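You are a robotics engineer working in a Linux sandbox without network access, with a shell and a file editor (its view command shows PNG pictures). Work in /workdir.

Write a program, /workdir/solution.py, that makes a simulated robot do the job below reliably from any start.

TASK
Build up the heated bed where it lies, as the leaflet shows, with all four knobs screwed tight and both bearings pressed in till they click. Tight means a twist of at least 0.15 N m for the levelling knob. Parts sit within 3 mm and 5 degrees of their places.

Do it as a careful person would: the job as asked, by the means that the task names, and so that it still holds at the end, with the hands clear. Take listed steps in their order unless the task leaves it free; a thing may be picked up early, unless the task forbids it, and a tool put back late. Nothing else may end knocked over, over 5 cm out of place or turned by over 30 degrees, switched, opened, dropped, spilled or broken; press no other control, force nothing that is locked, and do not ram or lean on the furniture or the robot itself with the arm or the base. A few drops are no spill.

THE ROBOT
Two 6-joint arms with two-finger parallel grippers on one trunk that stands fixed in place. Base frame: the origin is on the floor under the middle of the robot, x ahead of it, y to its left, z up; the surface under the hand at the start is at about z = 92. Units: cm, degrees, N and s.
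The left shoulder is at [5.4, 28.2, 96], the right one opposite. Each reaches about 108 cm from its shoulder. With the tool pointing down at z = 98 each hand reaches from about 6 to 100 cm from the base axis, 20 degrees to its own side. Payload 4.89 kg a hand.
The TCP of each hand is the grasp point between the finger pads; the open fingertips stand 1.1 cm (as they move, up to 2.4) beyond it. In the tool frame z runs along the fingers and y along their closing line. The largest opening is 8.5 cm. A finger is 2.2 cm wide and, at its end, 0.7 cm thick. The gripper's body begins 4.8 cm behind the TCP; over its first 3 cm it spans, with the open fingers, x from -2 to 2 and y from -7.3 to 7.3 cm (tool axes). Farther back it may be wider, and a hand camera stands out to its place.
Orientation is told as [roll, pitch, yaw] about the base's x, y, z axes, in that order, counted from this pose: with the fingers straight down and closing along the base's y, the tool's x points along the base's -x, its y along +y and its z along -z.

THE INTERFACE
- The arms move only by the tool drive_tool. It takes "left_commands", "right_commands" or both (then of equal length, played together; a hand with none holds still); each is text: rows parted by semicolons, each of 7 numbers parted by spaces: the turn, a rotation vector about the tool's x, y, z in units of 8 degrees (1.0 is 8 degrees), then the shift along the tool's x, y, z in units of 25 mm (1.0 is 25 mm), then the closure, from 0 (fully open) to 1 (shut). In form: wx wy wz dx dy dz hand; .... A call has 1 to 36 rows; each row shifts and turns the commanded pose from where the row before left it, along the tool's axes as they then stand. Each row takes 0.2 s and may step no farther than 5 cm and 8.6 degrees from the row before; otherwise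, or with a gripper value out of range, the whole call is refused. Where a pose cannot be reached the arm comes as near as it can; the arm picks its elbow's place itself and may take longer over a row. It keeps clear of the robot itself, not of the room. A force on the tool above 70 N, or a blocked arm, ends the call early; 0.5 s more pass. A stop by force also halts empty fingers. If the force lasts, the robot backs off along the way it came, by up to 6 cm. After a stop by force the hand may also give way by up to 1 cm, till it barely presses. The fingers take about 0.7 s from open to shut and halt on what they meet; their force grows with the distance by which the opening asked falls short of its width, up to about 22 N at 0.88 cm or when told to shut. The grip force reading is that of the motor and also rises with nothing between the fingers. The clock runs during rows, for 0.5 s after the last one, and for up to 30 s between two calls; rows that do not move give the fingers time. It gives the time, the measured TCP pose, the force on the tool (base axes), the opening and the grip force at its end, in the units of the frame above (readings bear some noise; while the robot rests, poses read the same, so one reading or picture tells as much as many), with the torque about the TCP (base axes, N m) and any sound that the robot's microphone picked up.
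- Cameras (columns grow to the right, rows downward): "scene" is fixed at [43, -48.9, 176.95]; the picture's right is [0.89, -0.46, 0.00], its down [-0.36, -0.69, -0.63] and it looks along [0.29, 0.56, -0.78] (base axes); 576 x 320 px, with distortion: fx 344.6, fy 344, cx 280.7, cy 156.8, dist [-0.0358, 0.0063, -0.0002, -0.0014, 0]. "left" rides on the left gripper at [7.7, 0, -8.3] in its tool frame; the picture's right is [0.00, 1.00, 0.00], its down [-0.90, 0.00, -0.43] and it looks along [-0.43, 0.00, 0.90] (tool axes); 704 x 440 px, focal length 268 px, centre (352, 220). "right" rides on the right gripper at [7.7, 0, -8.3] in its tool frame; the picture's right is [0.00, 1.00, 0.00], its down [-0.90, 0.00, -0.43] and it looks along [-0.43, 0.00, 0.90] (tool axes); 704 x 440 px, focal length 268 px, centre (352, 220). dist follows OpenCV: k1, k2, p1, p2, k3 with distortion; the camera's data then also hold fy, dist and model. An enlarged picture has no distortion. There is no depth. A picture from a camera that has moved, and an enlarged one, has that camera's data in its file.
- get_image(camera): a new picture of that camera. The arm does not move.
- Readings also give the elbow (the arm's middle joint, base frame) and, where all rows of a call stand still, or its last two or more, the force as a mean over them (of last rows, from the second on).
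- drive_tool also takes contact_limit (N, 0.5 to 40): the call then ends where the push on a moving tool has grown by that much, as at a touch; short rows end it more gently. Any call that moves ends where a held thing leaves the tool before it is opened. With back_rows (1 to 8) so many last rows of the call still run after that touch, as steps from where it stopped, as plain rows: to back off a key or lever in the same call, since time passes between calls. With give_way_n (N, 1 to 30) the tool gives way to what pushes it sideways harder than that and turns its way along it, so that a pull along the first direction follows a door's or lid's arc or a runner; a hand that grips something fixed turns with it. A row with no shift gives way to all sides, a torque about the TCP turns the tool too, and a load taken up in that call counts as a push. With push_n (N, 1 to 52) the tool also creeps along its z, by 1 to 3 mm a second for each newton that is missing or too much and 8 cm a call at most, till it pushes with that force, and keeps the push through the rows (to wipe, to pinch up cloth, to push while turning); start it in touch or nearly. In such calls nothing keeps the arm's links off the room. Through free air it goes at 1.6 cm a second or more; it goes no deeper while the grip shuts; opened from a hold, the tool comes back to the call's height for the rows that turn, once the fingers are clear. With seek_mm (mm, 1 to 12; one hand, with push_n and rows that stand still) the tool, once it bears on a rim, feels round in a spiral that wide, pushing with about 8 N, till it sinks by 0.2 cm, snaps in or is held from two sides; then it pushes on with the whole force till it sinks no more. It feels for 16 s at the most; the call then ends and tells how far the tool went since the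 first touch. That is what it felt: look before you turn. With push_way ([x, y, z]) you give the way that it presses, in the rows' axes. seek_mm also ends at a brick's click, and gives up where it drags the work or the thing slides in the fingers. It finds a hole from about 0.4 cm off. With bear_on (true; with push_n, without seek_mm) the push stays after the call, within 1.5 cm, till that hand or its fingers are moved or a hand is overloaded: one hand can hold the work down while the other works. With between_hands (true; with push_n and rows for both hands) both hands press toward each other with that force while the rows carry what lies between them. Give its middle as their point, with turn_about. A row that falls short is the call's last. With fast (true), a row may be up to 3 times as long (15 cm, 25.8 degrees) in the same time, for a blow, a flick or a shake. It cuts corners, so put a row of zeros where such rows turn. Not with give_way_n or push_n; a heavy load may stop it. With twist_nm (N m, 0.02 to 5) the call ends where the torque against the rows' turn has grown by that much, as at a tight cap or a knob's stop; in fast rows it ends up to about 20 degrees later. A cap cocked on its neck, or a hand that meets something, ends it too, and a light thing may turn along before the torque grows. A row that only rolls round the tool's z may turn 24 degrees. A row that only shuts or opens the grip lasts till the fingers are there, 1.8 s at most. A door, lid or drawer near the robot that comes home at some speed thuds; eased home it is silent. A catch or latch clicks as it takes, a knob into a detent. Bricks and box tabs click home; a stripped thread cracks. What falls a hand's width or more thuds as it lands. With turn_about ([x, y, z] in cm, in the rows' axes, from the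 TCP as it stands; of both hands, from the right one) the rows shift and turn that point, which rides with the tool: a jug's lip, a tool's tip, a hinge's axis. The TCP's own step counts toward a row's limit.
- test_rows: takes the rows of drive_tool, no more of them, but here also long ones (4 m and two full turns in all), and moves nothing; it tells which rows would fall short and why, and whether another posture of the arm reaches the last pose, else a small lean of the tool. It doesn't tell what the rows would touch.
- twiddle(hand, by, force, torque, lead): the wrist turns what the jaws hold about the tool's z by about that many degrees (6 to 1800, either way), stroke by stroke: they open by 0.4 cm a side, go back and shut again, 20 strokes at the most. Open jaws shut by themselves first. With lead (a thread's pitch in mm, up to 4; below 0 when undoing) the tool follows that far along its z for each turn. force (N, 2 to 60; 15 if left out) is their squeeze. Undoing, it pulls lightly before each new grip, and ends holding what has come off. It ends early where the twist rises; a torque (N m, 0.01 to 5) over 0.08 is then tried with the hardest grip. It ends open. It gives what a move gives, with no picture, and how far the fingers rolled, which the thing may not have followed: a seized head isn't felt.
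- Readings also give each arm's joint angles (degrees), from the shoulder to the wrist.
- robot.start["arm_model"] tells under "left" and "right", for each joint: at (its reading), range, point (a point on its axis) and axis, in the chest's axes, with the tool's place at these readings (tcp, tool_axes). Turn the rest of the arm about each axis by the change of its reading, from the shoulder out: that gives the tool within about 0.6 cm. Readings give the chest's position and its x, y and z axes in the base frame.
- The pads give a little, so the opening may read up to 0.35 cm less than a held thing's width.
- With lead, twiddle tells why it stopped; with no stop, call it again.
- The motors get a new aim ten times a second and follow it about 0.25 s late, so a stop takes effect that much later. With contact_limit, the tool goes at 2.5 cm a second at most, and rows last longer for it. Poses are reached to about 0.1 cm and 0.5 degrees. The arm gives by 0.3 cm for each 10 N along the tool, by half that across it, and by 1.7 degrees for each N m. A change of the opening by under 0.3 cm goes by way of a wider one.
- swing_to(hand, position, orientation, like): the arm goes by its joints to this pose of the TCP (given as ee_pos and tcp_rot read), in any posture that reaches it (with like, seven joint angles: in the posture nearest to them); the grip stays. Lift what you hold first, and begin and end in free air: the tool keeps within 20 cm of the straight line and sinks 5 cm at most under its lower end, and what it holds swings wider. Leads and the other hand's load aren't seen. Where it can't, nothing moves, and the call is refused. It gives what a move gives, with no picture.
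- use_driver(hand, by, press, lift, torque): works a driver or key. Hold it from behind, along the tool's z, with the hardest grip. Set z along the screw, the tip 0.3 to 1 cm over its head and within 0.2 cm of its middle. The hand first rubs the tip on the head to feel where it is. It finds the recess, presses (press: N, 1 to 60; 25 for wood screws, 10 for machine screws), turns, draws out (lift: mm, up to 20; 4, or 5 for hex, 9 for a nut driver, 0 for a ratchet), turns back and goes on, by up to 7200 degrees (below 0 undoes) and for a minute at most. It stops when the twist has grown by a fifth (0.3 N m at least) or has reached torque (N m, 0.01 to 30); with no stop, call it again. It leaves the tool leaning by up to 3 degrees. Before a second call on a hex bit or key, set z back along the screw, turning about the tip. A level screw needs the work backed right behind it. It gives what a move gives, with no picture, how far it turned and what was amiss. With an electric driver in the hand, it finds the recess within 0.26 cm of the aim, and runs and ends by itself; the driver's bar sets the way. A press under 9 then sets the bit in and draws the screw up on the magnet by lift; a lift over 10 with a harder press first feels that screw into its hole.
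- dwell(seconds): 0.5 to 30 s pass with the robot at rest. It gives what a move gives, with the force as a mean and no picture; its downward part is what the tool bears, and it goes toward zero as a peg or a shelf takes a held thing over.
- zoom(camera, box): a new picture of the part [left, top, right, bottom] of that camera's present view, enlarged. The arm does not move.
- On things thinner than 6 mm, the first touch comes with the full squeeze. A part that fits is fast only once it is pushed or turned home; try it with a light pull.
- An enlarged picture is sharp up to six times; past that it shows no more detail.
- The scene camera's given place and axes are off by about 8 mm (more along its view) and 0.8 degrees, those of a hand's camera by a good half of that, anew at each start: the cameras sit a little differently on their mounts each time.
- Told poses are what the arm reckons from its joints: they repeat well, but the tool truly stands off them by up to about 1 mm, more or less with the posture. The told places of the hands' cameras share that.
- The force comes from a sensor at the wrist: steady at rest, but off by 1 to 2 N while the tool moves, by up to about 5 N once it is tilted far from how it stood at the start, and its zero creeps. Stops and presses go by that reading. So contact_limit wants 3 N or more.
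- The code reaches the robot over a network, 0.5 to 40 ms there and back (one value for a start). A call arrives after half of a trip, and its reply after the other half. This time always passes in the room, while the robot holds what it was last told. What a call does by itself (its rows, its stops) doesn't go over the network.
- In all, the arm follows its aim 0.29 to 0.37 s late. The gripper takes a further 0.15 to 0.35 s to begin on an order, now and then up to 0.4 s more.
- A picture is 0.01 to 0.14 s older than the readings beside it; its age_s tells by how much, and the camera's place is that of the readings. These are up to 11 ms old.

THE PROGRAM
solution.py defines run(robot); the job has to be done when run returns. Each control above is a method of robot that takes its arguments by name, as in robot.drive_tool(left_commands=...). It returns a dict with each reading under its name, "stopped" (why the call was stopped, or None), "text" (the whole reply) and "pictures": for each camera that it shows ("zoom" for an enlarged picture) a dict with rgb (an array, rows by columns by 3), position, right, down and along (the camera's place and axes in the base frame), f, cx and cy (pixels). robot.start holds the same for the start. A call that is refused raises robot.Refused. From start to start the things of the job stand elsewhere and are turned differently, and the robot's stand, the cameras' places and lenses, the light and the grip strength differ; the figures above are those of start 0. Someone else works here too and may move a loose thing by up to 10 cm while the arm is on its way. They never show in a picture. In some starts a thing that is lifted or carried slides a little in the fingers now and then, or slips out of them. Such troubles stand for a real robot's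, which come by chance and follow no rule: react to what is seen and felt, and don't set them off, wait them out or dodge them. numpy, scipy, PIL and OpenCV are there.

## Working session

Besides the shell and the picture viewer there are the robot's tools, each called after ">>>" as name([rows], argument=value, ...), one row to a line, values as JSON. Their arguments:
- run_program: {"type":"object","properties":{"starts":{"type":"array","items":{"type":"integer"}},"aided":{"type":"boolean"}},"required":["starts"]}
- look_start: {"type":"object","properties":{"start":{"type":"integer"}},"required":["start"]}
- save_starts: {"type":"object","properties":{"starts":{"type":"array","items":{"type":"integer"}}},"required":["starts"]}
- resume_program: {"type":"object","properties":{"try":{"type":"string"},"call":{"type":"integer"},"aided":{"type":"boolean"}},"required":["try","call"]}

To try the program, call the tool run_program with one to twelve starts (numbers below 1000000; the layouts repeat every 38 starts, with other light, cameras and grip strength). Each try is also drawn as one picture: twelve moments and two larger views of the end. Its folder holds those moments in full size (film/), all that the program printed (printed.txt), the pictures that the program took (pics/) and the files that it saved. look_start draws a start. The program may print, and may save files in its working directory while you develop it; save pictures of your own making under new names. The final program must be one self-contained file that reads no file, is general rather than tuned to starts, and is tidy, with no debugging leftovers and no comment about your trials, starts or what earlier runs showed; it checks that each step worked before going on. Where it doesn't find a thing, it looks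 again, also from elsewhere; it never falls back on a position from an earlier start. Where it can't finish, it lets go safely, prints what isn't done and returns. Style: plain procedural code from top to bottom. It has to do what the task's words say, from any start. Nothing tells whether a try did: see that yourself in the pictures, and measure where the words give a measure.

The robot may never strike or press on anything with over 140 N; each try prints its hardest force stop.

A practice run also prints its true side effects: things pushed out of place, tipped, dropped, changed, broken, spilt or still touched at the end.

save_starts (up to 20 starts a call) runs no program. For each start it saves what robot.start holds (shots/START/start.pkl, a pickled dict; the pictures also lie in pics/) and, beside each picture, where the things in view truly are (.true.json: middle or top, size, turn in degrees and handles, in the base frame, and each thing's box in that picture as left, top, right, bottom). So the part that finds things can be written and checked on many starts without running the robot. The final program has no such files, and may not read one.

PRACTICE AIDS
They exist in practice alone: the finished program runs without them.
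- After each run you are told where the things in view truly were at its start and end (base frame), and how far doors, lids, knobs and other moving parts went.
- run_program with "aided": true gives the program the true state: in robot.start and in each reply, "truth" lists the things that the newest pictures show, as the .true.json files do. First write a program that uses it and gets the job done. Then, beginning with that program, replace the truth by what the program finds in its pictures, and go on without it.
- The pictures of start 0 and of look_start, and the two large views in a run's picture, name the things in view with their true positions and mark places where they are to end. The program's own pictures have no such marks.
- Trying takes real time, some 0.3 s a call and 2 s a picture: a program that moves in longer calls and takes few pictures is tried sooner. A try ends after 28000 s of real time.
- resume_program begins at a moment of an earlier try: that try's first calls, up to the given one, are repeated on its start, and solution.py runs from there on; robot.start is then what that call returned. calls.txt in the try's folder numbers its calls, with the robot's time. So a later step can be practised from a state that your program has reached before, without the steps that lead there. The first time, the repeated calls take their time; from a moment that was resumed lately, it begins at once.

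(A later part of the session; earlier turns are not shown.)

```bash
cd /workdir; cat dev/p4_plan.py dev/p6_main.py
```

```text
# ---------------------------------------------------------------- room for the gripper

MAP_CORNER, MAP_SIZE = np.array([10.0, -100.0]), np.array([600, 1000])


def cells(points):
    return np.clip(np.round((points[..., :2] - MAP_CORNER) * 5).astype(np.int32), 0, MAP_SIZE - 1)


def height_map(without=None, widen=0.2):
    """How high things stand over the table, at 5 cells a cm, each widened by so much."""
    low = -BED_THICK - BOARD_THICK
    fixed = [box(*(np.outer(BOARD_HALF, (-1, 1))), (low, -BED_THICK)), box((-8.8, 8.8), (-8.8, 8.8), (0,))]
    pieces = [placed(now.bed, piece) for piece in fixed + BED_FITTINGS]
    edges = np.array([[now.leaflet["left"] + 0.7], [now.leaflet["right"] - 0.7]])
    pieces += [on_leaflet(edges, up + np.array([0, 0.5])).reshape(-1, 3) for up in np.arange(-1, 28, 0.5)]
    mating = CLIPS if without and without.part is BEARING else []
    pieces += [placed(thing.pose, piece) for thing in known_things(without)
               for piece in thing.part.pieces + thing.part.plain if not any(piece is clip for clip in mating)]
    heights = np.full(MAP_SIZE[::-1], now.bed[0][2] + low, np.float32)
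    for corners in sorted(pieces, key=lambda corners: corners[:, 2].max()):
        cv2.fillConvexPoly(heights, cv2.convexHull(cells(corners)), float(corners[:, 2].max()))
    return cv2.dilate(heights, disc(2 * widen + 0.1))


def over(heights, points):
    """By how much the points clear the map."""
    u, v = cells(points).T
    return np.min(points[:, 2] - heights[v, u])


def half_gripper(width):
    """A finger, its rib, its links, the body, the wrist, the camera and the box opposite it: their spans
    in the tool's frame, and a fitting distance between points that fill them."""
    tip, gap = tip_length(width), width / 2
    return [((-1.1, 1.1), (gap, gap + 0.75), (tip - 3.4, tip), 0.45),
            ((-0.8, 0.8), (gap + 0.75, gap + 1.6), (tip - 3.4, tip - 0.6), 0.55),
            ((-2, 2), (gap, gap + 3.2), (-4.8, tip - 3.4), 1.1),
            ((-2, 2), (0.5, 7.3), (-7.8, -4.8), 1.5),
            ((-4.5, 4.5), (1, 4.5), (-24, -7.8), 3),
            ((4.5, 11), (1, 3), (-13, -7), 2),
            ((-6.8, -4.5), (0.7, 2.1), (-12.5, -7.5), 1.5)]


@functools.lru_cache(maxsize=None)
def gripper(width):
    """Points that fill the gripper at this opening, in the tool's frame."""
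    points = np.vstack([box(*(np.linspace(a, b, int(np.ceil((b - a) / step)) + 1) for a, b in spans))
                        for *spans, step in half_gripper(width)])
    return np.vstack([points, points * (1, -1, 1)])


def fingers(tool, width):
    """The fingers and their links as solids."""
    return [placed(tool, box(*spans) * (1, side, 1)) for *spans, _ in half_gripper(width)[:3] for side in (1, -1)]


def strain(hand, pose, rise, widths, heights, room=0.15):
    """How awkward it is to stand at this pose and rise from it, with these openings; inf if it can't be."""
    arm = posture(hand, pose)
    spare = min(arm.spare, posture(hand, shifted(pose, rise * UP)).spare)
    if spare < 0.5 or abs(arm.roll) > 166 or over(heights, arm.wrist[None]) < 9:
        return np.inf
    if any(over(heights, placed(pose, gripper(width))) < room for width in widths):
        return np.inf
    return (arm.roll / 100) ** 2 + 0.4 * max(0, 3 - spare)


# ---------------------------------------------------------------- choosing a grip

WIDE_OPEN, JUST_OPEN = 1.4, 0.9  # added to a part's width: to take it, and to let it go or take it from a tight place


def grips(thing, tilts, offsets):
    """Ways to hold the thing, easiest first: (cost, tool pose in the thing's frame, width)."""
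    found = []
    R = thing.pose[1]
    for rank, (line, middle, width, depth) in enumerate(thing.part.holds):
        lines = [line, -line] if line is not None else [turn(UP, a) @ LEFT for a in range(0, 360, 15)]
        for closing in (R @ line for line in lines):
            if abs(closing[2]) > (0.05 if line is None else 0.45):
                continue
            across = unit(np.cross(UP, closing))
            straight = np.stack([across, closing, np.cross(across, closing)], axis=1)
            for tilt, offset, less in itertools.product(tilts, offsets, np.arange(0, depth + 0.16, 0.1)):
                axes = R.T @ straight @ turn(LEFT, -tilt)
                at = middle + axes @ (offset, 0, depth - less - tip_length(width))
                cost = 4 * rank + (tilt / 15) ** 2 / 2 + abs(tilt) / 20 + 3 * less + 1.5 * abs(offset)
                found.append((cost, (at, axes), width))
    return sorted(found, key=lambda grip: grip[0])


def best_plan(thing, candidates, targets, wider=WIDE_OPEN):
    """The easiest way for one hand to take the thing to one of the targets, or None.
    For a grip, targets gives (cost, the thing's pose there, rise over it), easiest first."""
    heights = height_map(without=thing)
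    floor = placed(thing.pose, thing.part.points)[:, 2].min() + thing.part.floor
    best = Record(cost=np.inf)
    for cost, grip, width in candidates:
        if cost >= best.cost:
            break
        pick = compose(thing.pose, grip)
        if placed(pick, gripper(width))[:, 2].min() < floor:
            continue
        for hand in HANDS:
            so_far = cost + strain(hand, pick, 2, (width + wider, width), heights)
            for more, pose, rise in targets(grip) if so_far < best.cost else ():
                if so_far + more >= best.cost:
                    break
                place = compose(pose, grip)
                total = so_far + more + strain(hand, place, rise, (width + JUST_OPEN, width), heights)
                if thing.part is KNOB and total < best.cost:
                    total += strain(hand, spun(place, pose[0], -FIRST_TURN), 0, (width + JUST_OPEN,), heights) / 4
                if total < best.cost:
                    best = Record(cost=total, hand=hand, grip=grip, width=width, wider=wider, pose=pose)
    return best if best.cost < np.inf else None


def hover_height(part, seat):
    """How far over its seat a part is held for a last look."""
    if part is BEARING:
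        return 2.0
    return now.bed[0][2] + STUD_HEIGHT + 1.0 - seat[0][2]


def plan_to_seat(thing, seats):
    step = {BRACKET: 360, PLATE: 180, BEARING: 180}.get(thing.part, 15)
    targets = [(0, spun(seat, seat[0], yaw), hover_height(thing.part, seat))
               for seat in seats for yaw in range(0, 360, step)]
    return best_plan(thing, grips(thing, (0, 10, 15, 20, 25, 30, -10, -20), (0,)), lambda grip: targets)


def free_spot(thing):
    """A level place in front of the board, with room around it, that both arms reach with ease."""
    radius = np.ptp(thing.part.points[:, 0]) * 0.7 + 3
    highest = height_map(without=thing, widen=radius)
    table = now.bed[0][2] - BED_THICK - BOARD_THICK
    places = [np.array([now.bed[0][0] - BOARD_HALF[0] - radius - back, y, table])
              for back in (2, 6, 10) for y in range(-24, 25, 3)]
    places = [place for place in places if over(highest, place[None]) > -0.01]
    if not places:
        raise Trouble("no free place on the table")
    return min(places, key=lambda place: abs(place[1]) - place[0] + 0.1 * np.linalg.norm(place - thing.pose[0]))


def set_down_targets(thing, spot, grip):
    """Poses at the spot in which the held thing is upright, or so nearly that it falls upright.
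    Failing that, one that lies on its side or head goes on its side, where it is easier to take."""
    part = thing.part
    up = grip[1].T @ UP
    if part in SPACERS and up[2] > 0:
        up = -up
    upright = np.degrees(np.arctan2(-up[0], -up[2])) if abs(up[1]) < 0.5 else 99
    found = []
    for quarter, spare in itertools.product((0, 1), (0, 10, 20, 30) if part is BRACKET else (0, 10, 18)):
        tilt = upright - np.sign(upright) * (90 * quarter + spare)
        if -62 < tilt < 36 and spare <= abs(upright) and (lean(thing.pose) > 60 or not quarter):
            for yaw in range(0, 360, 30):
                R = tool_axes(yaw, tilt) @ grip[1].T
                at = spot - R @ part.middle
                at[2] = spot[2] - (part.points @ R[2]).min()
                askew = abs(heading(R[:, 0])) / 40 if part is BRACKET else 0
                found.append(((tilt / 15) ** 2 / 4 + spare / 4 + 20 * quarter + askew, (at, R), 3))
    return sorted(found, key=lambda target: target[0])


def plan_to_table(thing):
    """The easiest way to take a thing that lies badly and set it down in the open, or None."""
    tilts = range(-60 if lean(thing.pose) > 8 else -35, 36, 5)
    targets = functools.partial(set_down_targets, thing, free_spot(thing))
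    for wider, steps in ((WIDE_OPEN, 3), (JUST_OPEN, 4 if thing.part is BEARING else 3)):
        plan = best_plan(thing, grips(thing, tilts, 0.3 * np.arange(-steps, steps + 1)), targets, wider)
        if plan:
            return plan
    return None


DRAG = 5.0


def plan_drag(thing):
    """Where shut fingers can bear on top of a thing that is hemmed in, and the way to drag it clear; or None."""
    heights, middle = height_map(without=thing), placed(thing.pose, thing.part.middle)
    crowding = cv2.GaussianBlur(np.clip(heights - now.bed[0][2], 0, 3), (0, 0), 15)
    points = placed(thing.pose, thing.part.points)
    tops = points[points[:, 2] > points[:, 2].max() - 0.1]
    stances = ((0, 0), (0, 0.4), (0, 0.75), (15, 0), (30, 0), (45, 0))  # the tilt, and how far out the tips stand
    best = Record(cost=np.inf)
    for way, share in itertools.product(ring(1, 0, 17)[:-1], (0.75, 1, 0.4, 0)):
        touch = share * tops[np.argmax(tops @ way)] + (1 - share) * tops.mean(axis=0)
        askew = 1 - unit((touch - middle) * (1, 1, 0) + 0.3 * way) @ way
        crowded = crowding[tuple(cells(middle + DRAG * way)[::-1])]
        for hand, (tilt, out), yaw in itertools.product(HANDS, stances, range(0, 360, 30)):
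            axes = tool_axes(yaw, tilt)
            pose = touch + out * way - axes @ (1.1 * (tilt > 0), 0, tip_length(0)), axes
            cost = 6 * crowded + 3 * askew + tilt / 15 + 3 * out + abs(share - 0.75)
            if cost < best.cost:
                cost += max(strain(hand, shifted(pose, far * way), 3, (0,), heights) for far in (0, 1.5, 3, DRAG))
            if cost < best.cost:
                best = Record(cost=cost, hand=hand, pose=pose, way=way)
    return best if best.cost < np.inf else None


FIRST_TURN = 50
KNOB_OPEN, KNOB_HOLD = 4.3, 2.9


def knob_grip(foot, yaw, tilt):
    _, middle, width, depth = KNOB.holds[0]
    axes = tool_axes(yaw, tilt)
    return foot + middle + axes[:, 2] * (depth - tilt / 150 - tip_length(width)), axes


def plan_strokes(knob):
    """The hand, tilt and span of yaw for the longest strokes that turn this knob."""
    heights, foot = height_map(without=knob), knob.pose[0]
    plans = []
    for hand, tilt in itertools.product(HANDS, (0, 20, 30)):
        ahead = heading(foot - now.arm[hand].base)
        yaws = ahead + np.arange(-180, 181, 6)
        fine = [strain(hand, knob_grip(foot, yaw, tilt), 0, (KNOB_OPEN, 3.3), heights, 0.08) < np.inf for yaw in yaws]
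        for usable, run in itertools.groupby(range(len(yaws)), fine.__getitem__):
            run = yaws[list(run)]
            if usable:
                spare = posture(hand, knob_grip(foot, run.mean(), tilt)).spare
                merit = np.ptp(run) - tilt + min(spare, 8)
                plans.append(Record(merit=merit, hand=hand, tilt=tilt, first=run[-1], last=run[0]))
    if all(plan.merit < 10 for plan in plans):
        raise Trouble("no hand can turn the knob")
    return max(plans, key=lambda plan: plan.merit)


# ---------------------------------------------------------------- the job

# The leaflet's steps: each part with its seats, in the bed's frame.
STEPS = (
    (BRACKET, [STUDS[0]]),
    (SHORT_SPACER, [STUDS[0] + 0.4 * UP]),
    (LONG_SPACER, STUDS[1:]),
    (PLATE, [PLATE_SEAT]),
    (KNOB, [stud + 2.1 * UP for stud in STUDS]),
    (BEARING, [2.1 * UP + SEAT_X * way for way in (AHEAD, -AHEAD)]),
)

# Where the hand stands to seek parts: so far ahead of the bed, and so far out to its own side.
NEAR_LOOKOUTS = ((-18, 8), (-18, 32))
OTHER_LOOKOUTS = ((-6, 20), (-4, 44), (-32, 28), (-30, -4))


def with_retries(tries, action, *arguments):
    """Runs the action till it gets through. After each trouble the hand lets go and rises;
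    after every third, the loose things are sought afresh."""
    for count in range(1, tries + 1):
        try:
            if now.bed_lost:
                locate_bed()
            return action(*arguments)
        except Trouble as trouble:
            note("trouble", trouble)  #dbg
            print(f"Setback: {trouble}.")
            let_go()
            if count == tries:
                raise
            if count % 3 == 0:
                now.things, now.doubted = [thing for thing in now.things if thing.fitted], []


def loose_thing(part):
    """A loose part of this kind, freshly measured: one that was begun with, else the nearest to the bed."""
    for lookouts in (NEAR_LOOKOUTS, NEAR_LOOKOUTS, OTHER_LOOKOUTS):
        if missing(part) > 0 and not any(thing.takes and not thing.fitted for thing in now.things):
            survey(lookouts)
        things = [thing for thing in now.things if thing.part is part and not thing.fitted]
        for thing in sorted(things, key=lambda thing: (-thing.takes, -min(thing.score, SURE),
                                                       np.linalg.norm(thing.pose[0] - now.bed[0]))):
            if examine(thing):
                return thing
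            if thing.score > SURE:
                break
    raise Trouble(f"no loose {part.name} was found")


def fit_one(part, places):
    """Gets one loose part onto one of these free places, by way of the table where it lies badly.
    Returns the thing and the index of its place."""
    start = THREAD_LENGTH * UP if part is KNOB else 0
    for _ in range(5):
        thing = loose_thing(part)
        seats = [compose(now.bed, (place + start, np.eye(3))) for place in places]
        nearest = min(seats, key=lambda seat: np.linalg.norm(seat[0] - thing.pose[0]))
        if sits_at(part, thing.pose, nearest):
            if part is BEARING:
                press_home(thing, nearest)
            break
        plan = plan_to_seat(thing, seats) if lean(thing.pose) < 8 else None
        aside = plan_to_table(thing) if plan is None or (plan.cost > 7 and not thing.takes) else None
        if not (plan or aside):
            rescue = plan_drag(thing)
            note("drag", rescue and vars(rescue))  #dbg
            if not rescue:
                forget(thing)
                raise Trouble(f"no hand can take the {part.name} as it lies")
            drag(thing, rescue)
            continue
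        note("plan", part.name, "aside" if aside else "direct", (aside or plan).hand, (aside or plan).cost, "tilt", *[tilt_of(compose(p, (aside or plan).grip)[1]) for p in (thing.pose, (aside or plan).pose)])  #dbg
        take(thing, aside or plan)
        if not aside:
            put_on(plan)
            break
        set_down(aside.pose)
    else:
        raise Trouble(f"the {part.name} would not lie well")
    on_bed = compose(inverse(now.bed), thing.pose)[0]
    return thing, int(np.argmin([np.linalg.norm(place - on_bed) for place in places]))


def begin(robot):
    """Sets up what is known at the start."""
    now.robot, now.reading, now.sounds = robot, robot.start, ""
    now.hand, now.held, now.things, now.doubted, now.dropped_at = "right", None, [], [], None
    now.bed, now.bed_lost, now.bed_just_found = None, True, False
    now.arm, now.aim, now.closure, now.mount, now.eye, now.whole, now.leaflet = {}, {}, {}, {}, {}, {}, {}
    for hand in HANDS:
        now.arm[hand], now.aim[hand], now.closure[hand] = read_arm(robot.start, hand), tool_pose(hand), 0.0
        now.mount[hand], now.leaflet[hand] = ORIGIN, 28 * SIDE[hand]
        now.whole[hand] = as_picture(robot.start["pictures"][hand], hand)
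        now.eye[hand] = compose(inverse(tool_pose(hand)), now.whole[hand].told)


def run(robot):
    """Finds the bed, then fits the parts one by one in the leaflet's order, and parks the hand."""
    begin(robot)
    undone = [part.name for part, places in STEPS for _ in places]
    try:
        with_retries(3, calibrate)
        for part, places in STEPS:
            places = list(places)
            while places:
                thing, index = with_retries(8, fit_one, part, places)
                thing.pose, thing.fitted = compose(now.bed, (places.pop(index), np.eye(3))), True
                if part is KNOB:
                    with_retries(3, screw_down, thing)
                undone.remove(part.name)
                note("DONE", part.name); checkpoint()  #dbg
    except (Trouble, robot.Refused) as reason:
        print(f"Stopped: {reason}. Not fitted: {', '.join(undone)}.")
    try:
        if now.held:
            let_go()
        travel(parking_pose(now.hand), 8.5)
    except (Trouble, robot.Refused) as reason:
        print(f"The hand did not get back to its place: {reason}")
    if not undone:
        print("The bed is built up: four knobs tight, both bearings clicked in.")
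```

```bash
cd /workdir; sed -n 1,330p dev/p5_act.py
```

```text
# ---------------------------------------------------------------- moving the working hand

def parking_pose(hand):
    return np.array([42, 40 * SIDE[hand], TABLE_Z + 28]), TOOL_DOWN


def use(hand):
    """Makes this the working hand, once the other one is out of the way."""
    if now.hand != hand:
        travel(parking_pose(now.hand), 8.5)
    now.hand = hand


def lift_needed(poses, width, room):
    """For each pose, by how much it must rise for the hand and its load to have this room."""
    if now.bed is None:
        return np.zeros(len(poses))
    heights = height_map(without=now.held, widen=2.2)
    body = gripper(round(width, 1))
    if now.held:
        body = np.vstack([body, placed(inverse(now.grip), now.held.part.points)])
    return np.array([max(0, room - over(heights, placed(pose, body))) for pose in poses])


def held_pose():
    return compose(tool_pose(now.hand), inverse(now.grip))


def lose_held():
    """Notes that the held thing has left the fingers, so that it is first sought below them."""
    thing, pose = now.held, held_pose()
    fall = max(over(height_map(without=thing), pose[0][None]), pose[0][2] - now.bed[0][2] - 2.1)
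    thing.pose, now.held = shifted(pose, -fall * UP), None
    now.dropped_at = thing.pose[0]
    return thing


def still_held():
    """Checks the fingers' opening."""
    if now.held and abs(opening(now.hand) - now.width) > 0.45:
        raise Trouble(f"the {lose_held().part.name} is not in the fingers")


def go(poses, width=None, **options):
    """Drives through free air, where any stop means trouble."""
    why = drive(now.hand, poses, width, **options)
    if why:
        hold_still(now.hand, 3)
    still_held()
    if why:
        raise Trouble(why)


def travel(goal, width=None, **options):
    """To the goal, over whatever stands in the way; but a load goes round the leaflet's corner, not over it."""
    hand = now.hand
    now.aim[hand] = tool_pose(hand)
    straight = [now.aim[hand]] + path(hand, goal, 2.5 if now.held else 4.5)
    bulge = np.sin(np.linspace(0, np.pi, len(straight)))
    routes = []
    for back in (0, 3, 6, 9, 12) if now.held else (0,):
        poses = [shifted(pose, -back * share * AHEAD) for pose, share in zip(straight, bulge)]
        lifts = maximum_filter1d(lift_needed(poses, max(opening(hand), width or 0), 1.0), 3)
        routes.append((lifts.max() + 0.3 * back, [shifted(pose, lift * UP) for pose, lift in zip(poses, lifts)]))
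    poses = min(routes, key=lambda route: route[0])[1]
    go([within_reach(hand, pose, 0.3) for pose in poses] + [goal] * 3, width, **options)


def settle(goal):
    """To a nearby goal, correcting by the arm's readings."""
    for _ in range(3):
        now.aim[now.hand] = tool_pose(now.hand)
        go([goal] * 2)
        if np.linalg.norm(tool_pose(now.hand)[0] - goal[0]) < 0.04:
            break


def line(start, by, step):
    count = max(1, int(np.ceil(np.linalg.norm(by) / step)))
    return [shifted(start, by * k / count) for k in range(1, count + 1)]


def lower(by, limit, step=0.25):
    """Feels its way along this shift; returns why it stopped, or None."""
    why = drive(now.hand, line(now.aim[now.hand], by, step), contact_limit=limit)
    still_held()
    return why


def rise(by, way=UP):
    poses = line(now.aim[now.hand], by * way, 1.0)
    go([within_reach(now.hand, pose, 0.3) for pose in poses] + [within_reach(now.hand, poses[-1], 0.3)])


def grip_to(width):
    hold_still(now.hand, 1, width)


def push(poses, force, **options):
    """Runs through the poses while pushing straight down."""
    down = [float(v) for v in -now.aim[now.hand][1][2]]
    drive(now.hand, poses, push_n=force, push_way=down, **options)
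    still_held()


# ---------------------------------------------------------------- looking

def look(point=None, size=None):
    """A picture by the working hand: all that it sees, or so many cm around a point."""
    hand = now.hand
    if point is None:
        picture = as_picture(now.robot.get_image(camera=hand)["pictures"][hand], hand)
    else:
        whole = Record(**vars(now.whole[hand]))
        whole.told = compose(tool_pose(hand), now.eye[hand])
        full = np.array(whole.rgb.shape[1::-1])
        half = full / 2 * np.clip(size * pixels_per_cm(whole, point) / full[1], 1 / 6, 1)
        middle = np.clip(project(whole, point), half, full - half)
        corners = [int(v) for v in np.r_[middle - half, middle + half]]
        picture = as_picture(now.robot.zoom(camera=hand, box=corners)["pictures"]["zoom"], hand)
    picture.hidden = covered(picture, fingers(tool_pose(hand), opening(hand) - 0.1))
    return picture


def look_at(part, pose, spare=3.0):
    return look(placed(pose, part.middle), np.ptp(part.points, axis=0).max() + spare)


def view(point, swing, tilt, distance, off=0):
    """Brings the camera this far from the point, which it then sees off degrees from its middle."""
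    hand = now.hand
    eye = now.eye[hand]
    R = tool_axes(heading(point - now.arm[hand].base) + swing, tilt)
    pose = within_reach(hand, (point - R @ (eye[0] + distance * turn(LEFT, -off) @ eye[1][:, 2]), R), 1)
    gently = {"contact_limit": 12} if off_board(point) > NEARBY else {}
    travel(within_reach(hand, shifted(pose, lift_needed([pose], 8.5, 2.0)[0] * UP), 1), 8.5, **gently)


def lookout(hand, ahead, aside):
    """A whole picture from high up, at this offset from the bed."""
    use(hand)
    at = now.bed[0] * (1, 1, 0) + (ahead, aside * SIDE[hand], TABLE_Z + 30)
    travel(within_reach(hand, (at, tool_axes(0, 15)), 1), 8.5)
    return look()


def locate_bed():
    """Seeks the red bed from one place after another, and tells its corners apart by the terminals."""
    for x, y, hand in itertools.product((58, 72, 44), (10, 32), HANDS):
        use(hand)
        travel((np.array([x, y * SIDE[hand], TABLE_Z + 30]), tool_axes(0, 15)), 8.5)
        bed = find_bed(look())
        if bed is None:
            continue
        picture = look(bed[0], 24)
        bed = fit([picture], BED, bed, (2, 2, 0.01, 0.01, 0.01, 10), reaches=(1.5, 1, 0.5, 0.3, 0.2, 0.1))
        note("bed", bed[0], agreement([picture], BED, bed))  #dbg
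        if agreement([picture], BED, bed) > 0.3:
            poses = [spun(bed, bed[0], yaw) for yaw in (0, 90, 180, 270)]
            if now.bed is None:
                now.bed = max(poses, key=lambda pose: terminals_shine(picture, pose))
            move_bed(max(poses, key=lambda pose: pose[1][:, 0] @ now.bed[1][:, 0]))
            now.bed_lost, now.bed_just_found = False, True
            return
    raise Trouble("the heated bed was not found")


def calibrate():
    """Learns how each hand's camera sits from views of the bed, and how wide the leaflet stands."""
    views = {}
    for hand in HANDS:
        whole = lookout(hand, -18, 8)
        views[hand] = [look(now.bed[0], 22)]
        for swing, tilt, distance, off in ((-70, 0, 22, 0), (0, -10, 23, 10), (70, 0, 22, 0), (0, 25, 22, -3)):
            view(now.bed[0], swing, tilt, distance, off)
            views[hand].append(look(now.bed[0], 22))
        views[hand].append(whole)
    off = np.mean([fit_mount(views[hand][:-1], now.bed, 5)[0][2] for hand in HANDS]) - now.bed[0][2]
    level = shifted(now.bed, (off - np.clip(off, -0.2, 0.2)) * UP)
    for hand in HANDS:
        now.bed = fit_mount(views[hand][:-1], level, 0.001)
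        note("calib", hand, now.bed[0], off, now.mount[hand][0], agreement(views[hand][:-1], BED, now.bed))  #dbg
        if agreement(views[hand][:-1], BED, now.bed) < 0.4:
            raise Trouble("the bed's edges were not seen clearly")
        now.leaflet[hand] = leaflet_edge(views[hand][-1])
    note("leaflet", now.leaflet)  #dbg


def middle_of(thing):
    return placed(thing.pose, thing.part.middle)


def missing(part):
    return part.count - sum(thing.part is part for thing in known_things())


def kinds_like(part):
    """The kinds of part with this one's colour that are still to be fitted."""
    return [other for other in PARTS if other.colour == part.colour
            and other.count > sum(thing.fitted and thing.part is other for thing in now.things)]


def identify(spot, parts):
    """Notes which of these parts lies at the spot, if any, by an enlarged picture that is centred on it."""
    for _ in range(3):
        picture = allow_for_others(look(spot, 18 if PLATE in parts else 11), parts[0])
        pose, score, part = best_match([picture], parts, spot)
        record("identify", [picture], part, pose, score)  #dbg
        off_centre = (placed(pose, part.middle) - spot) * (1, 1, 0)
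        if score < LIKELY - 0.15 or np.linalg.norm(off_centre) < 1.8:
            break
        spot = spot + off_centre
    new = Record(part=part, pose=pose, score=score, fitted=False, takes=0, turned=0)
    if any(np.linalg.norm((middle_of(new) - place)[:2]) < 3 for place in now.doubted):
        new.score = min(score, SURE)
    rivals = [thing for thing in now.things if thing.part in parts and not thing.fitted
              and np.linalg.norm((middle_of(thing) - middle_of(new))[:2]) < 1.5]
    least = LIKELY if off_board(spot) < NEARBY else SURE
    if new.score > least and all(thing.score < score for thing in rivals):
        now.things = [thing for thing in now.things if thing not in rivals] + [new]


def survey(offsets):
    """Seeks the parts that are not known for sure, from lookouts at these offsets on both sides of the bed.
    Pale ones are easily mistaken in a single view, so these are then examined, the most doubtful first."""
    now.things = known_things()
    for hand, (ahead, aside) in itertools.product(sorted(HANDS, key=lambda hand: hand != now.hand), offsets):
        if all(missing(part) <= 0 for part in PARTS):
            break
        picture = lookout(hand, ahead, aside)
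        for part in (PLATE, KNOB, LONG_SPACER, SHORT_SPACER, BEARING):
            for spot in spots(picture, part):
                taken = part.shine and any(np.linalg.norm(middle_of(known) - spot) < 2.8 for known in lookalikes(part))
                if not taken and any(missing(other) > 0 for other in kinds_like(part)):
                    identify(spot, kinds_like(part))
    for thing in sorted(known_things(), key=lambda thing: thing.score):
        if thing.part.shine and thing.score < 1:
            examine(thing)
    note("survey", " ".join(f"{t.part.name[:3]}{middle_of(t)[:2].round().astype(int)}{t.score:.2f}" for t in now.things if not t.fitted))  #dbg


def at_rest(pictures, part, pose):
    """The pose made exact where the part plainly stands or lies flat, on the board or the table."""
    middle, R = placed(pose, part.middle), pose[1]
    highest = np.argmax(abs(R[2]))
    tip = lean_vector(R[:, highest] * np.sign(R[2, highest]))
    if np.linalg.norm(tip) > {PLATE: 2.5, BEARING: 25}.get(part, 7):
        return pose
    R = turn(tip, -1) @ R
    flat = middle - R @ part.middle, R
    if part is BEARING:
        flat, score = best_fit(pictures, part, nudged(flat, np.eye(3)), give=(1, 1, 1, 0.01, 0.01, 10), reaches=FINE)
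        if score < agreement(pictures, part, pose) - 0.08:
            return pose
    for ground in now.bed[0][2] - np.array([BED_THICK, BED_THICK + BOARD_THICK]):
        gap = ground - placed(flat, part.points)[:, 2].min()
        if -0.14 < gap < 0.25:
            return shifted(flat, gap * UP)
    return flat


def forget(thing):
    """Drops a thing from the list. Whatever looks pale at its place later is not taken for sure."""
    now.things.remove(thing)
    if thing.part.shine:
        now.doubted.append(middle_of(thing))


def examine(thing):
    """Measures what the thing is and how it lies, from two or three sides. One that isn't there is forgotten.
    True if it is what it was taken for."""
    part, middle = thing.part, middle_of(thing)
    use(min(HANDS, key=lambda hand: np.linalg.norm(middle - now.arm[hand].base) - 6 * (hand == now.hand)))
    pictures = []
    for swing in (-35, 35, 0):
        view(middle, swing, 10 if swing else -15, 23)
        pictures.append(allow_for_others(look(middle, 18 if part is PLATE else 13), part, thing))
        if len(pictures) > 1:
            pose, score, seen = best_match(pictures, kinds_like(part), middle, nudged(thing.pose, 2 * np.eye(3)))
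            record("examine", pictures, seen, pose, score)  #dbg
            off_centre = placed(pose, seen.middle) - middle
            if score < LIKELY - 0.15 or (score > SURE and np.linalg.norm(off_centre) < 2):
                break
            middle = middle + off_centre
    if score < LIKELY + (0 if part.colour else 0.1):
        forget(thing)
        return False
    thing.part, thing.pose, thing.score = seen, at_rest(pictures, seen, pose), 1
    return seen is part


def move_bed(bed):
    """Notes the bed's new pose; what is fitted has moved with it."""
    for thing in now.things:
        if thing.fitted:
            thing.pose = compose(compose(bed, inverse(now.bed)), thing.pose)
    now.bed = bed


def see_bed():
    """The bed has some play between its stops: finds where it is now, as the working arm sees it.
    It goes by the bed's edges, but for a bearing by the plate's clips."""
    if now.held and now.held.part is BEARING:
        part, offset, picture = PLATE, PLATE_SEAT, look(placed(now.bed, PLATE_SEAT + UP), 12)
    else:
        part, offset, picture = BED, 0, look(tool_pose(now.hand)[0] * (0.5, 0.5, 0) + now.bed[0] * (0.5, 0.5, 1), 26)
    in_front = [thing for thing in now.things if thing.fitted and thing.part is not part]
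    picture.hidden |= mask_of(picture, in_front + ([Record(part=now.held.part, pose=held_pose())] if now.held else []))
    guess = shifted(now.bed, offset)
    pose, score = best_fit([picture], part, [guess], give=(0.15, 0.15, 0.001, 0.001, 0.001, 0.7),
                           reaches=(0.4, 0.3, 0.2, 0.12, 0.1))
    record("bed", [picture], part, pose, score, guess)  #dbg
    moved, better = best_fit([picture], part, nudged(guess, 4 * np.eye(3)[:2]), give=(3, 3, 0.001, 0.001, 0.001, 5),
                             reaches=(1.2, 0.8, 0.5, 0.3, 0.2, 0.12, 0.1))
    if better > score + 0.15:
        note("   BED MOVED", moved[0] - guess[0], better)  #dbg
        pose, score = moved, better
    if score > 0.2:
        move_bed(shifted(pose, -offset))
    elif not now.bed_just_found:
        now.bed_lost = True
        raise Trouble("the heated bed is not where it was")
    now.bed_just_found = False


def see_held():
    """Finds how the held thing sits in the fingers by now; if it has slid, then most likely downward."""
    part, guess, axes = now.held.part, held_pose(), tool_pose(now.hand)[1]
```

```bash
cd /workdir; sed -n 330,620p dev/p5_act.py
```

```text
    part, guess, axes = now.held.part, held_pose(), tool_pose(now.hand)[1]
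    picture = look_at(part, guess, 2.5)
    pose, score = best_fit([picture], part, [guess], give=(0.06, 0.03, 0.15, 0.3, 2, 0.5), axes=axes, reaches=FINE)
    sunk = [shifted(guess, -depth * UP) for depth in (0.25, 0.5, 0.8)]
    for guesses, give in ((sunk, (0.06, 0.03, 0.15, 0.3, 5, 0.5)),
                          (nudged(guess, axes.T[::2]), (0.3, 0.03, 0.3, 0.3, 15, 0.5))):
        slid, better = best_fit([picture], part, guesses, give=give, axes=axes, reaches=FINE)
        if better > score + 0.08:
            pose, score = slid, better
        if score > LIKELY:
            break
    record("held", [picture], part, pose, score, guess)  #dbg
    if score < LIKELY - 0.15:
        raise Trouble(f"the {part.name} has shifted in the fingers")
    now.grip = compose(inverse(pose), tool_pose(now.hand))


def sits_at(part, pose, seat):
    """Whether the part is so near its seat that it must be down on its stud, or between its clips."""
    pose = compose(inverse(seat), plainest(part, pose))
    yaw = heading(pose[1][:, 0])
    yaw = yaw if part is BRACKET else wrap(2 * yaw) / 2 if part in (PLATE, BEARING) else 0
    highest = 0.85 if part is BEARING else 0.38
    return np.hypot(*pose[0][:2]) < 0.5 and -0.38 < pose[0][2] < highest and lean(pose) < 6 and abs(yaw) < 5


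def see_seated(part, seat):
    """The pose of a part that should be at or over its seat, and its agreement with a picture."""
    picture = look_at(part, seat)
    guesses = [shifted(seat, height * UP) for height in (0, 0.4, 0.8)]
    pose, score = best_fit([picture], part, guesses, give=(0.05, 0.05, 0.5, 1.5, 1.5, 2), reaches=FINE)
    record("seated", [picture], part, pose, score, seat)  #dbg
    return pose, score


# ---------------------------------------------------------------- handling parts

def take(thing, plan):
    """Makes sure that the thing is still there, grips it and lifts it a little."""
    part = thing.part
    use(plan.hand)
    pick = compose(thing.pose, plan.grip)
    way_up = unit(UP - pick[1][2, 1] * pick[1][:, 1])
    travel(within_reach(plan.hand, shifted(pick, 4.5 * way_up)), plan.width + plan.wider)
    picture = allow_for_others(look_at(part, thing.pose, 4.0), part, thing)
    yaw_give = 0.01 if part is KNOB or part in SPACERS else 2
    pose = fit([picture], part, thing.pose, (0.2, 0.2, 0.01, 0.01, 0.01, yaw_give), reaches=FINE)
    record("over", [picture], part, pose, agreement([picture], part, pose), thing.pose)  #dbg
    if agreement([picture], part, pose) < LIKELY - 0.1 or np.linalg.norm(pose[0] - thing.pose[0]) > 0.5:
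        raise Trouble(f"the {part.name} has moved")
    pick = compose(pose, plan.grip)
    settle(shifted(pick, 2 * way_up))
    lower(-2 * way_up, 6, 0.4)
    if (tool_pose(plan.hand)[0] - pick[0]) @ way_up > 0.3:
        raise Trouble(f"the fingers met something over the {part.name}")
    grip_to(0)
    tool = tool_pose(plan.hand)
    now.held, now.width = thing, plan.width
    thing.takes += 1
    centred = shifted(pose, pick[1][:, 1] * (pick[1][:, 1] @ (tool[0] - pick[0])))
    now.grip = compose(inverse(centred), (tool[0], pick[1]))
    note("   took", part.name, plan.hand, "w", opening(plan.hand), "off", (tool[0] - pick[0]) @ pick[1])  #dbg
    still_held()
    rise(3, way_up)


def drag(thing, plan):
    """Bears lightly on the thing with shut fingers and draws it out into the open."""
    use(plan.hand)
    travel(within_reach(plan.hand, shifted(plan.pose, 4.5 * UP)), 0)
    settle(shifted(plan.pose, 0.8 * UP))
    lower(-1.1 * UP, 3, 0.1)
    go([shifted(now.aim[plan.hand], -0.1 * UP)])
    note("   bears", tool_pose(plan.hand)[0] - plan.pose[0], now.reading[now.hand + "_wrist_force"])  #dbg
    lower(DRAG * plan.way, 10, 0.4)
    thing.pose = shifted(thing.pose, 0.7 * (tool_pose(plan.hand)[0] - plan.pose[0]) * (1, 1, 0))
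    thing.takes, now.dropped_at = thing.takes + 1, thing.pose[0]
    note("   dragged", tool_pose(plan.hand)[0] - plan.pose[0], now.reading[now.hand + "_wrist_force"])  #dbg
    rise(4.5)


def release():
    grip_to(now.width + JUST_OPEN)
    now.held = None


def set_down(pose):
    """Puts the held thing on the table at this pose, and lets go."""
    thing = now.held
    travel(shifted(compose(pose, now.grip), 2.2 * UP))
    lower(-1.2 * UP, 5, 0.4) or lower(-1.5 * UP, 3.5, 0.15)
    thing.pose = plainest(thing.part, held_pose())
    note("   set down", thing.pose[0] - pose[0], now.reading[now.hand + "_wrist_force"])  #dbg
    release()
    rise(4)


def height_over(seat):
    """How far the held thing still is over its seat."""
    return held_pose()[0][2] - seat[0][2]


def slide_on(seat):
    """Lowers the held thing over its stud or studs, feeling for the hole if it catches. True once it is down."""
    part = now.held.part
    lower(-(height_over(seat) + 0.15) * UP, 4)
    note("   lowered", height_over(seat), now.reading[now.hand + "_wrist_force"])  #dbg
    on_tip = now.bed[0][2] + STUD_HEIGHT - seat[0][2]
    if height_over(seat) > max(on_tip - 0.6, 0.15):
        before = tool_pose(now.hand)[0]  #dbg
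        push([now.aim[now.hand]] * 5, 6, seek_mm=4)
        note("   sought", height_over(seat), tool_pose(now.hand)[0] - before)  #dbg
        if 0.15 < height_over(seat) < on_tip - 0.15:
            lower(-(height_over(seat) + 0.15) * UP, 5)
    if part is BRACKET and 0.2 < height_over(seat) < 1:
        push([spun(now.aim[now.hand], seat[0], yaw) for yaw in 4 * np.sin(np.linspace(0, 2 * np.pi, 24))], 4)
        note("   wiggled", height_over(seat))  #dbg
    return height_over(seat) < {KNOB: 0.2, BRACKET: 0.3}.get(part, 0.7)


def press_in(seat):
    """Presses the held bearing into its clips. True once it has clicked or lies between them."""
    now.sounds = ""
    drive(now.hand, line(now.aim[now.hand], -(height_over(seat) + 0.3) * UP, 0.15), contact_limit=20)
    note("   pressed", height_over(seat), now.sounds, now.reading[now.hand + "_wrist_force"])  #dbg
    if "snap" not in now.sounds:
        still_held()
    return height_over(seat) < 0.75


def press_home(bearing, seat):
    """Presses a bearing that lies between its clips right down, with shut fingers."""
    heights = height_map(without=bearing)
    plans = []
    for hand, tilt, yaw in itertools.product(HANDS, (0, 10, 20, 30), (0, 180)):
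        axes = seat[1] @ tool_axes(yaw, tilt)
        pose = placed(seat, BEARING.middle) - axes[:, 2] * (BEARING.middle[2] + tip_length(0)), axes
        plans.append((strain(hand, pose, 3, (0,), heights) + tilt / 5, hand, pose))
    cost, hand, pose = min(plans, key=lambda plan: plan[0])
    if cost == np.inf:
        raise Trouble("no hand can press the bearing in")
    use(hand)
    travel(shifted(pose, 3 * UP), 0)
    settle(shifted(pose, 1.2 * UP))
    lower(-2 * UP, 20, 0.15)
    height = tool_pose(hand)[0][2] - pose[0][2]
    note("   pressed home", height, now.sounds, now.reading[now.hand + "_wrist_force"])  #dbg
    rise(3)
    if not -0.45 < height < 0.25:
        raise Trouble("the bearing did not click in")


def arc(start, axis, degrees, step):
    count = max(1, int(np.ceil(abs(degrees) / step)))
    return [spun(start, axis, degrees * k / count) for k in range(1, count + 1)]


def put_on(plan):
    """Brings the held thing to its seat, lets go and checks by eye that it sits there."""
    thing, part = now.held, now.held.part
    on_bed = compose(inverse(now.bed), plan.pose)
    height = hover_height(part, plan.pose)
    for _ in range(3):
        travel(shifted(compose(compose(now.bed, on_bed), now.grip), height * UP))
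        see_held()
        see_bed()
        seat = compose(now.bed, on_bed)
        settle(shifted(compose(seat, now.grip), (height - 0.4) * UP))
        if press_in(seat) if part is BEARING else slide_on(seat):
            break
        rise(height - height_over(seat))
    else:
        raise Trouble(f"the {part.name} did not go home")
    thing.pose = seat = shifted(seat, (held_pose()[0] - seat[0]) * (1, 1, 0))
    if part is KNOB:
        push(arc(now.aim[now.hand], seat[0], -FIRST_TURN, 6), 4)
    release()
    rise(4.5)
    pose, score = see_seated(part, seat)
    if score < LIKELY - 0.15 or not sits_at(part, pose, seat):
        raise Trouble(f"the {part.name} does not look seated")
    if part is BEARING and ("snap" not in now.sounds or pose[0][2] - seat[0][2] > 0.3):
        press_home(thing, seat)


def let_go():
    """Frees the working hand after a trouble; what it holds goes on the table."""
    try:
        rise(4)
        if now.held:
            heights = height_map(without=now.held)
            for _, pose, height in set_down_targets(now.held, free_spot(now.held), now.grip):
                if strain(now.hand, compose(pose, now.grip), height, (now.width + JUST_OPEN,), heights, 0) < np.inf:
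                    return set_down(pose)
    except Trouble as trouble:
        print(f"While letting go: {trouble}.")
    if now.held:
        drive(now.hand, line(now.aim[now.hand], -12 * UP, 0.4), contact_limit=4)
        lose_held()
        grip_to(now.width + JUST_OPEN)
        drive(now.hand, line(now.aim[now.hand], 5 * UP, 1))


# ---------------------------------------------------------------- screwing

THREAD_LENGTH, THREAD_TURN = 0.5, 2250  # cm and degrees from where a knob starts down to the plate
TIGHT, FIRM = 0.22, 0.3  # N m: the least twist that is accepted, and the one aimed at


def twist(axis):
    """The torque on the tool about the vertical through this point, in N m."""
    lever = (tool_pose(now.hand)[0] - axis) / 100
    return now.reading[now.hand + "_wrist_torque"][2] + np.cross(lever, now.reading[now.hand + "_wrist_force"])[2]


def foot_of(knob):
    """Where the knob's foot is on its stud, going by how far it has been turned."""
    return knob.pose[0] + THREAD_LENGTH * max(0, 1 - knob.turned / THREAD_TURN) * UP


def swing_back(plan, foot, yaw):
    """Opens the fingers round the knob and turns them from this yaw back to the start of a stroke."""
    grip_to(KNOB_OPEN)
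    now.aim[now.hand] = tool_pose(now.hand)
    poses = arc(knob_grip(foot, yaw, plan.tilt), foot, plan.first - yaw, 24)
    go(poses + poses[-1:], most_turn=25.5, fast=True)
    settle(poses[-1])


def grip_knob(width):
    grip_to(width)
    if opening(now.hand) < KNOB_HOLD + 0.1:
        raise Trouble("there is no knob between the fingers")


def stroke(plan, knob, first):
    """Runs the knob on with a light grip. Returns by how much the fingers turned, and whether it grew stiff."""
    grip_knob(KNOB_HOLD)
    start, span, why = now.aim[now.hand], plan.first - plan.last, None
    if first:
        push(arc(start, knob.pose[0], -min(span, 96), 8), 4)
    else:
        step = (16 if plan.tilt else 23) / (1 if knob.turned < 0.75 * THREAD_TURN else 1.5)
        why = drive(now.hand, arc(start, knob.pose[0], -span, step), most_turn=24, twist_nm=0.12, fast=plan.tilt > 0)
    note("      stroke", round(knob.turned), twist(knob.pose[0]), now.reading[now.hand + "_wrist_force"], opening(plan.hand))  #dbg
    return (heading(start[1][:, 1]) - heading(tool_pose(now.hand)[1][:, 1]) + 10) % 360 - 10, bool(why)


def tighten(plan, knob, step, goal):
    """Turns the knob on in small steps with the full grip, till the twist reaches the goal or the stroke ends.
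    Returns by how much the fingers turned, and the highest twist."""
    zero, twists = twist(knob.pose[0]), [0]
    grip_knob(0)
    while max(twists) < goal and step * len(twists) <= min(plan.first - plan.last, 16 * step):
        go(arc(now.aim[now.hand], knob.pose[0], -step, step))
        twists.append(twist(knob.pose[0]) - zero)
    note("      twists", round(knob.turned), np.array(twists))  #dbg
    return step * (len(twists) - 1), max(twists)


def screw_down(knob):
    """Turns the knob, stroke by stroke, till it is down on the plate and has felt tight twice running."""
    plan = plan_strokes(knob)
    note("   strokes", vars(plan))  #dbg
    use(plan.hand)
    yaw = (plan.first + plan.last) / 2
    travel(within_reach(plan.hand, shifted(knob_grip(foot_of(knob), yaw, plan.tilt), 4 * UP)), KNOB_OPEN)
    see_bed()
    around = knob_grip(foot_of(knob), yaw, plan.tilt)
    settle(within_reach(plan.hand, shifted(around, 1.5 * UP), 0.3))
    if lower(around[0] - tool_pose(plan.hand)[0], 6, 0.4):
        raise Trouble("the fingers met something over the knob")
    begun, stiff, felt_tight = knob.turned, False, 0
    while felt_tight < 2:
        if knob.turned > max(begun, THREAD_TURN) + 900:
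            raise Trouble("the knob turns without getting tight")
        swing_back(plan, foot_of(knob), yaw)
        if stiff:
            by, highest = tighten(plan, knob, 3, TIGHT) if felt_tight else tighten(plan, knob, 5, FIRM)
            stiff = highest > TIGHT and knob.turned > 0.85 * THREAD_TURN
            felt_tight = felt_tight + 1 if stiff else 0
        else:
            by, stiff = stroke(plan, knob, first=knob.turned == begun)
        yaw, knob.turned = plan.first - by, knob.turned + max(by, 10)
    grip_to(KNOB_OPEN)
    rise(4.5)
    see_bed()
    pose, score = see_seated(KNOB, knob.pose)
    if score < LIKELY - 0.15 or pose[0][2] - knob.pose[0][2] > 0.3:
        raise Trouble("the knob is stiff but does not look down on the plate")
```

```bash
cd /workdir; cat dev/sub.py dev/rec.py dev/dbg.py dev/x_drop2.py dev/build.py; cat /tmp/t1.py; echo -----; cat /tmp/t8.py; cat /tmp/sh.py
```

```text
def sub(f,a,b,n=1):
    f=f if '/' in f else [g for g in __import__('glob').glob('/workdir/dev/'+f+'_*.py')][0]
    s=open(f).read(); assert s.count(a)>=1,(f,a); assert n==0 or s.count(a)==n,(f,a,s.count(a)); open(f,'w').write(s.replace(a,b))
exec(open('/workdir/dev/env.py').read())
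import os
K={p.name:p for p in PARTS+(BED,)}
def note(*a): pass
def record(*a): pass
def load_log(run):
    L=pickle.load(open(f'/workdir/runs/{run}/log.pkl','rb'))
    for l in L: l['run']=run
    return L
@functools.lru_cache(None)
def files_of(run):
    fs=sorted([f for f in glob.glob(f'/workdir/runs/{run}/pics/*.png') if not f.split('/')[-1].startswith('000_')],key=lambda f:int(f.split('/')[-1].split('_')[0]))
    cs=[int(l.split()[0]) for l in open(f'/workdir/runs/{run}/calls.txt') if l.split()[3] in('zoom','get_image')]
    assert len(fs)==len(cs),(len(fs),len(cs))
    return dict(zip(cs,fs))
def pics_of(l):
    now.mount=l['mount']; out=[]
    for call,hand,shot in l['pics']:
        f=[files_of(l['run'])[call]]
        s=dict(shot); s['rgb']=np.ascontiguousarray(cv2.imread(f[0])[...,::-1]); p=as_picture(s,hand); p.raw=s['rgb']; p.call=call; out.append(p)
    out[-1].hidden=covered(out[-1],fingers(l['tool'],l['width']-0.1))
    return out


import pickle, time, traceback
np.set_printoptions(precision=2, suppress=True, linewidth=200)
DEBUG_HELD = False
LOG, SHOTS, T0, CALLS = [], [], time.time(), [0]
def note(*a):
    text = f"{now.reading['t']:6.0f} c{CALLS[0]} " + " ".join(f"{v:.2f}" if isinstance(v, (float, np.floating)) else str(v) for v in a)
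    open("log.txt", "a").write(text + "\n")
    if "TROUBLE" in text: print(text[:150])
def tilt_of(R): return round(np.degrees(np.arctan2(-R[2, 0], -R[2, 2])))
_as_picture = as_picture
def as_picture(shot, hand):
    p = _as_picture(shot, hand); p.shot = {k: v for k, v in shot.items() if k != "rgb"}; p.call = CALLS[0]; p.truth = LAST.get("truth"); return p
LAST = {}
def record(tag, pictures, part, pose, score, ref=None):
    mid = placed(pose, part.middle); tool = tool_pose(now.hand); extra = []
    T = [t for t in pictures[-1].truth or [] if t["name"] == part.name]
    if T and part is not BED:
        t = min(T, key=lambda t: np.linalg.norm(mid - t["centre"])); extra += ["true", mid - t["centre"], t["tilt"]]
        if tag == "held": extra += ["SHIFT", (t["centre"] - placed(ref, part.middle)) @ tool[1]]
    if ref is not None:
        A = tool[1] if tag in ("held", "slid") else np.eye(3)
        extra += ["d", (mid - placed(ref, part.middle)) @ A, turn_vector(pose[1] @ ref[1].T) @ A]
    else: extra += ["at", mid, "lean", lean(pose)]
    LOG.append(dict(tag=tag, pics=[(p.call, p.hand, p.shot) for p in pictures], mount=dict(now.mount), part=part.name, pose=pose, score=score, ref=ref, tool=tool, width=opening(now.hand)))
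    note("  ", tag, part.name[:8], float(score), *extra)
def checkpoint():
    pickle.dump(LOG, open("log.pkl", "wb"))
    pickle.dump(dict(call=CALLS[0], bed=now.bed, mount=now.mount, leaflet=now.leaflet, hand=now.hand, closure=now.closure,
        things=[dict(vars(t), part=t.part.name) for t in now.things]), open(f"state{CALLS[0]}.pkl", "wb"))
class Spy:
    def __init__(self, robot): self._r = robot; self.start = robot.start; self.Refused = robot.Refused
    def __getattr__(self, name):
        def call(**k):
            CALLS[0] += 1; r = getattr(self._r, name)(**k); LAST["truth"] = r.get("truth")
            if r.get("heard"): note("   HEARD", r["heard"])
            return r
        return call
_run = run
def run(robot):
    try: _run(Spy(robot))
    except Exception: note("CRASH", traceback.format_exc()); raise
    finally: checkpoint(); print("sim", round(now.reading["t"]), "real", round(time.time() - T0), "calls", CALLS[0])

_put_on = put_on
DROPS = dict(rng=None, at=-1, n=0)
def put_on(plan):
    if DROPS["rng"] is None: DROPS["rng"] = np.random.default_rng(int(now.whole["left"].rgb.sum()))
    rng = DROPS["rng"]; done = sum(t.fitted for t in now.things); part = now.held.part
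    if DROPS["at"] != done: DROPS["at"], DROPS["n"] = done, 0
    DROPS["n"] += 1
    if DROPS["n"] == 1 and rng.random() < {PLATE: 0.3, BEARING: 0.9, BRACKET: 0.5, KNOB: 0.4}.get(part, 0.15):
        while True:
            xy = np.array([rng.uniform(-10, 14), rng.uniform(-11, 11), 0])
            if abs(xy[0]) > 4.5 or abs(xy[1]) > 3.5: break
        if part is PLATE: xy[0] = min(xy[0], 3)
        at = placed(now.bed, xy) + (4.2 if done > 4 or part is PLATE else 3.6) * UP
        goal = within_reach(now.hand, compose((at, plan.pose[1]), now.grip), 1)
        travel(shifted(goal, lift_needed([goal], now.width + 2.5, 0.3)[0] * UP))
        drive(now.hand, line(now.aim[now.hand], np.r_[rng.normal(size=2), 0.3], 0.5), now.width + 2.5); hold_still(now.hand, 1, 0)
        note("INJECTED drop", part.name, "bed xy", compose(inverse(now.bed), held_pose())[0]); print("drop", part.name[:8], compose(inverse(now.bed), held_pose())[0].round())
        still_held()
    _put_on(plan)
def screw_down(knob):
    knob.pose = shifted(knob.pose, 0.45 * UP)
_note = note
def note(*a):
    _note(*a)
    if a[0] == "drag": print("drag", bool(a[1]))
import glob,sys
s=''.join(open(f).read() for f in sorted(glob.glob('/workdir/dev/p[0-9]_*.py')))
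if 'final' in sys.argv:
    s=''.join(l for l in s.splitlines(True) if not l.rstrip().endswith('#dbg'))
else:
    s+=open('/workdir/dev/dbg.py').read()
    for f in sys.argv[1:]: s+=open(f).read()
compile(s,'solution.py','exec'); open('/workdir/solution.py','w').write(s); print(len(s.splitlines()),'lines')
exec(open('/workdir/dev/t_why.py').read().split("if __name__")[0])
for run,c in (('017_start16',340),('017_start3',512),('017_start3',500),('017_start10',406)):
    sts=sorted(int(f.split('state')[1][:-4]) for f in glob.glob(f'/workdir/runs/{run}/state*.pkl'))
    restore(run,max(s for s in sts if s<c)); now.things=[t for t in now.things if t.fitted]; now.held=None
    l=[l for l in load_log(run) if l['tag']=='examine' and l['pics'][-1][0]==c][0]
    pose=at_rest(pics_of(l),BEARING,l['pose']); th=Record(part=BEARING,pose=pose,score=1,fitted=False,takes=1); now.things.append(th)
    t0=time.time(); pl=plan_to_table(th); t1=time.time(); dr=plan_drag(th)
    print(run,compose(inverse(now.bed),pose)[0],pl and (pl.cost,pl.width,pl.wider,pl.grip[0]),dr and (dr.cost,dr.way,dr.pose[0]-middle_of(th)),t1-t0,time.time()-t1)
-----
exec(open('/workdir/dev/rec.py').read())
import re
def parts_of(picture,part,pose):
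    step = 0.25 * pixels_per_cm(picture, placed(pose, part.middle))
    inside = cv2.erode(covered(picture, solids(part, pose)), disc(step / 5)) > picture.hidden
    if inside.sum() < 20: return np.zeros(5)
    grey = np.sqrt(picture.rgb.mean(axis=2)); top = np.percentile(grey[inside], 80)
    ends = project(picture, placed(pose, np.outer((0, 1), np.eye(3)[np.argmax(np.ptp(part.points, axis=0))])))
    at = np.argwhere(inside)[None, ::12, ::-1]
    before, here, after = (sample(grey, at + k * step * unit(ends[1] - ends[0])) for k in (-1, 0, 1))
    printed = np.mean(np.minimum(before, after) - here > 0.2 * top)
    coloured, dark = np.mean(picture.hsv[..., 1][inside] > 0.3), np.mean(grey[inside] < 0.6 * top)
    return np.array([coloured,printed,dark,top / np.percentile(grey, 70), np.std(grey[inside]) / top])
if __name__=='__main__':
  for run,cs in (('020_start65',(858,917,1050,648,825,838)),('020_start49',(446,))):
    L=load_log(run)
    for c in cs:
        l=[l for l in L if l['tag']=='examine' and l['pics'][-1][0]==c][0]
        for p in pics_of(l): print(run,c,p.call,'agr %.2f pale %.2f'%(agreement([p],BEARING,l['pose']),paleness(p,BEARING,l['pose'])),parts_of(p,BEARING,l['pose']).round(2))
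exec(open('/workdir/dev/rec.py').read())
run=sys.argv[1]; F=files_of(run); cs=[int(a) for a in sys.argv[4:]]
cs=[c for c in cs if c in F]
sheet([np.ascontiguousarray(cv2.imread(F[c])[...,::-1]) for c in cs],'tmp_a.png',int(sys.argv[2]),float(sys.argv[3]),[str(c) for c in cs])
```

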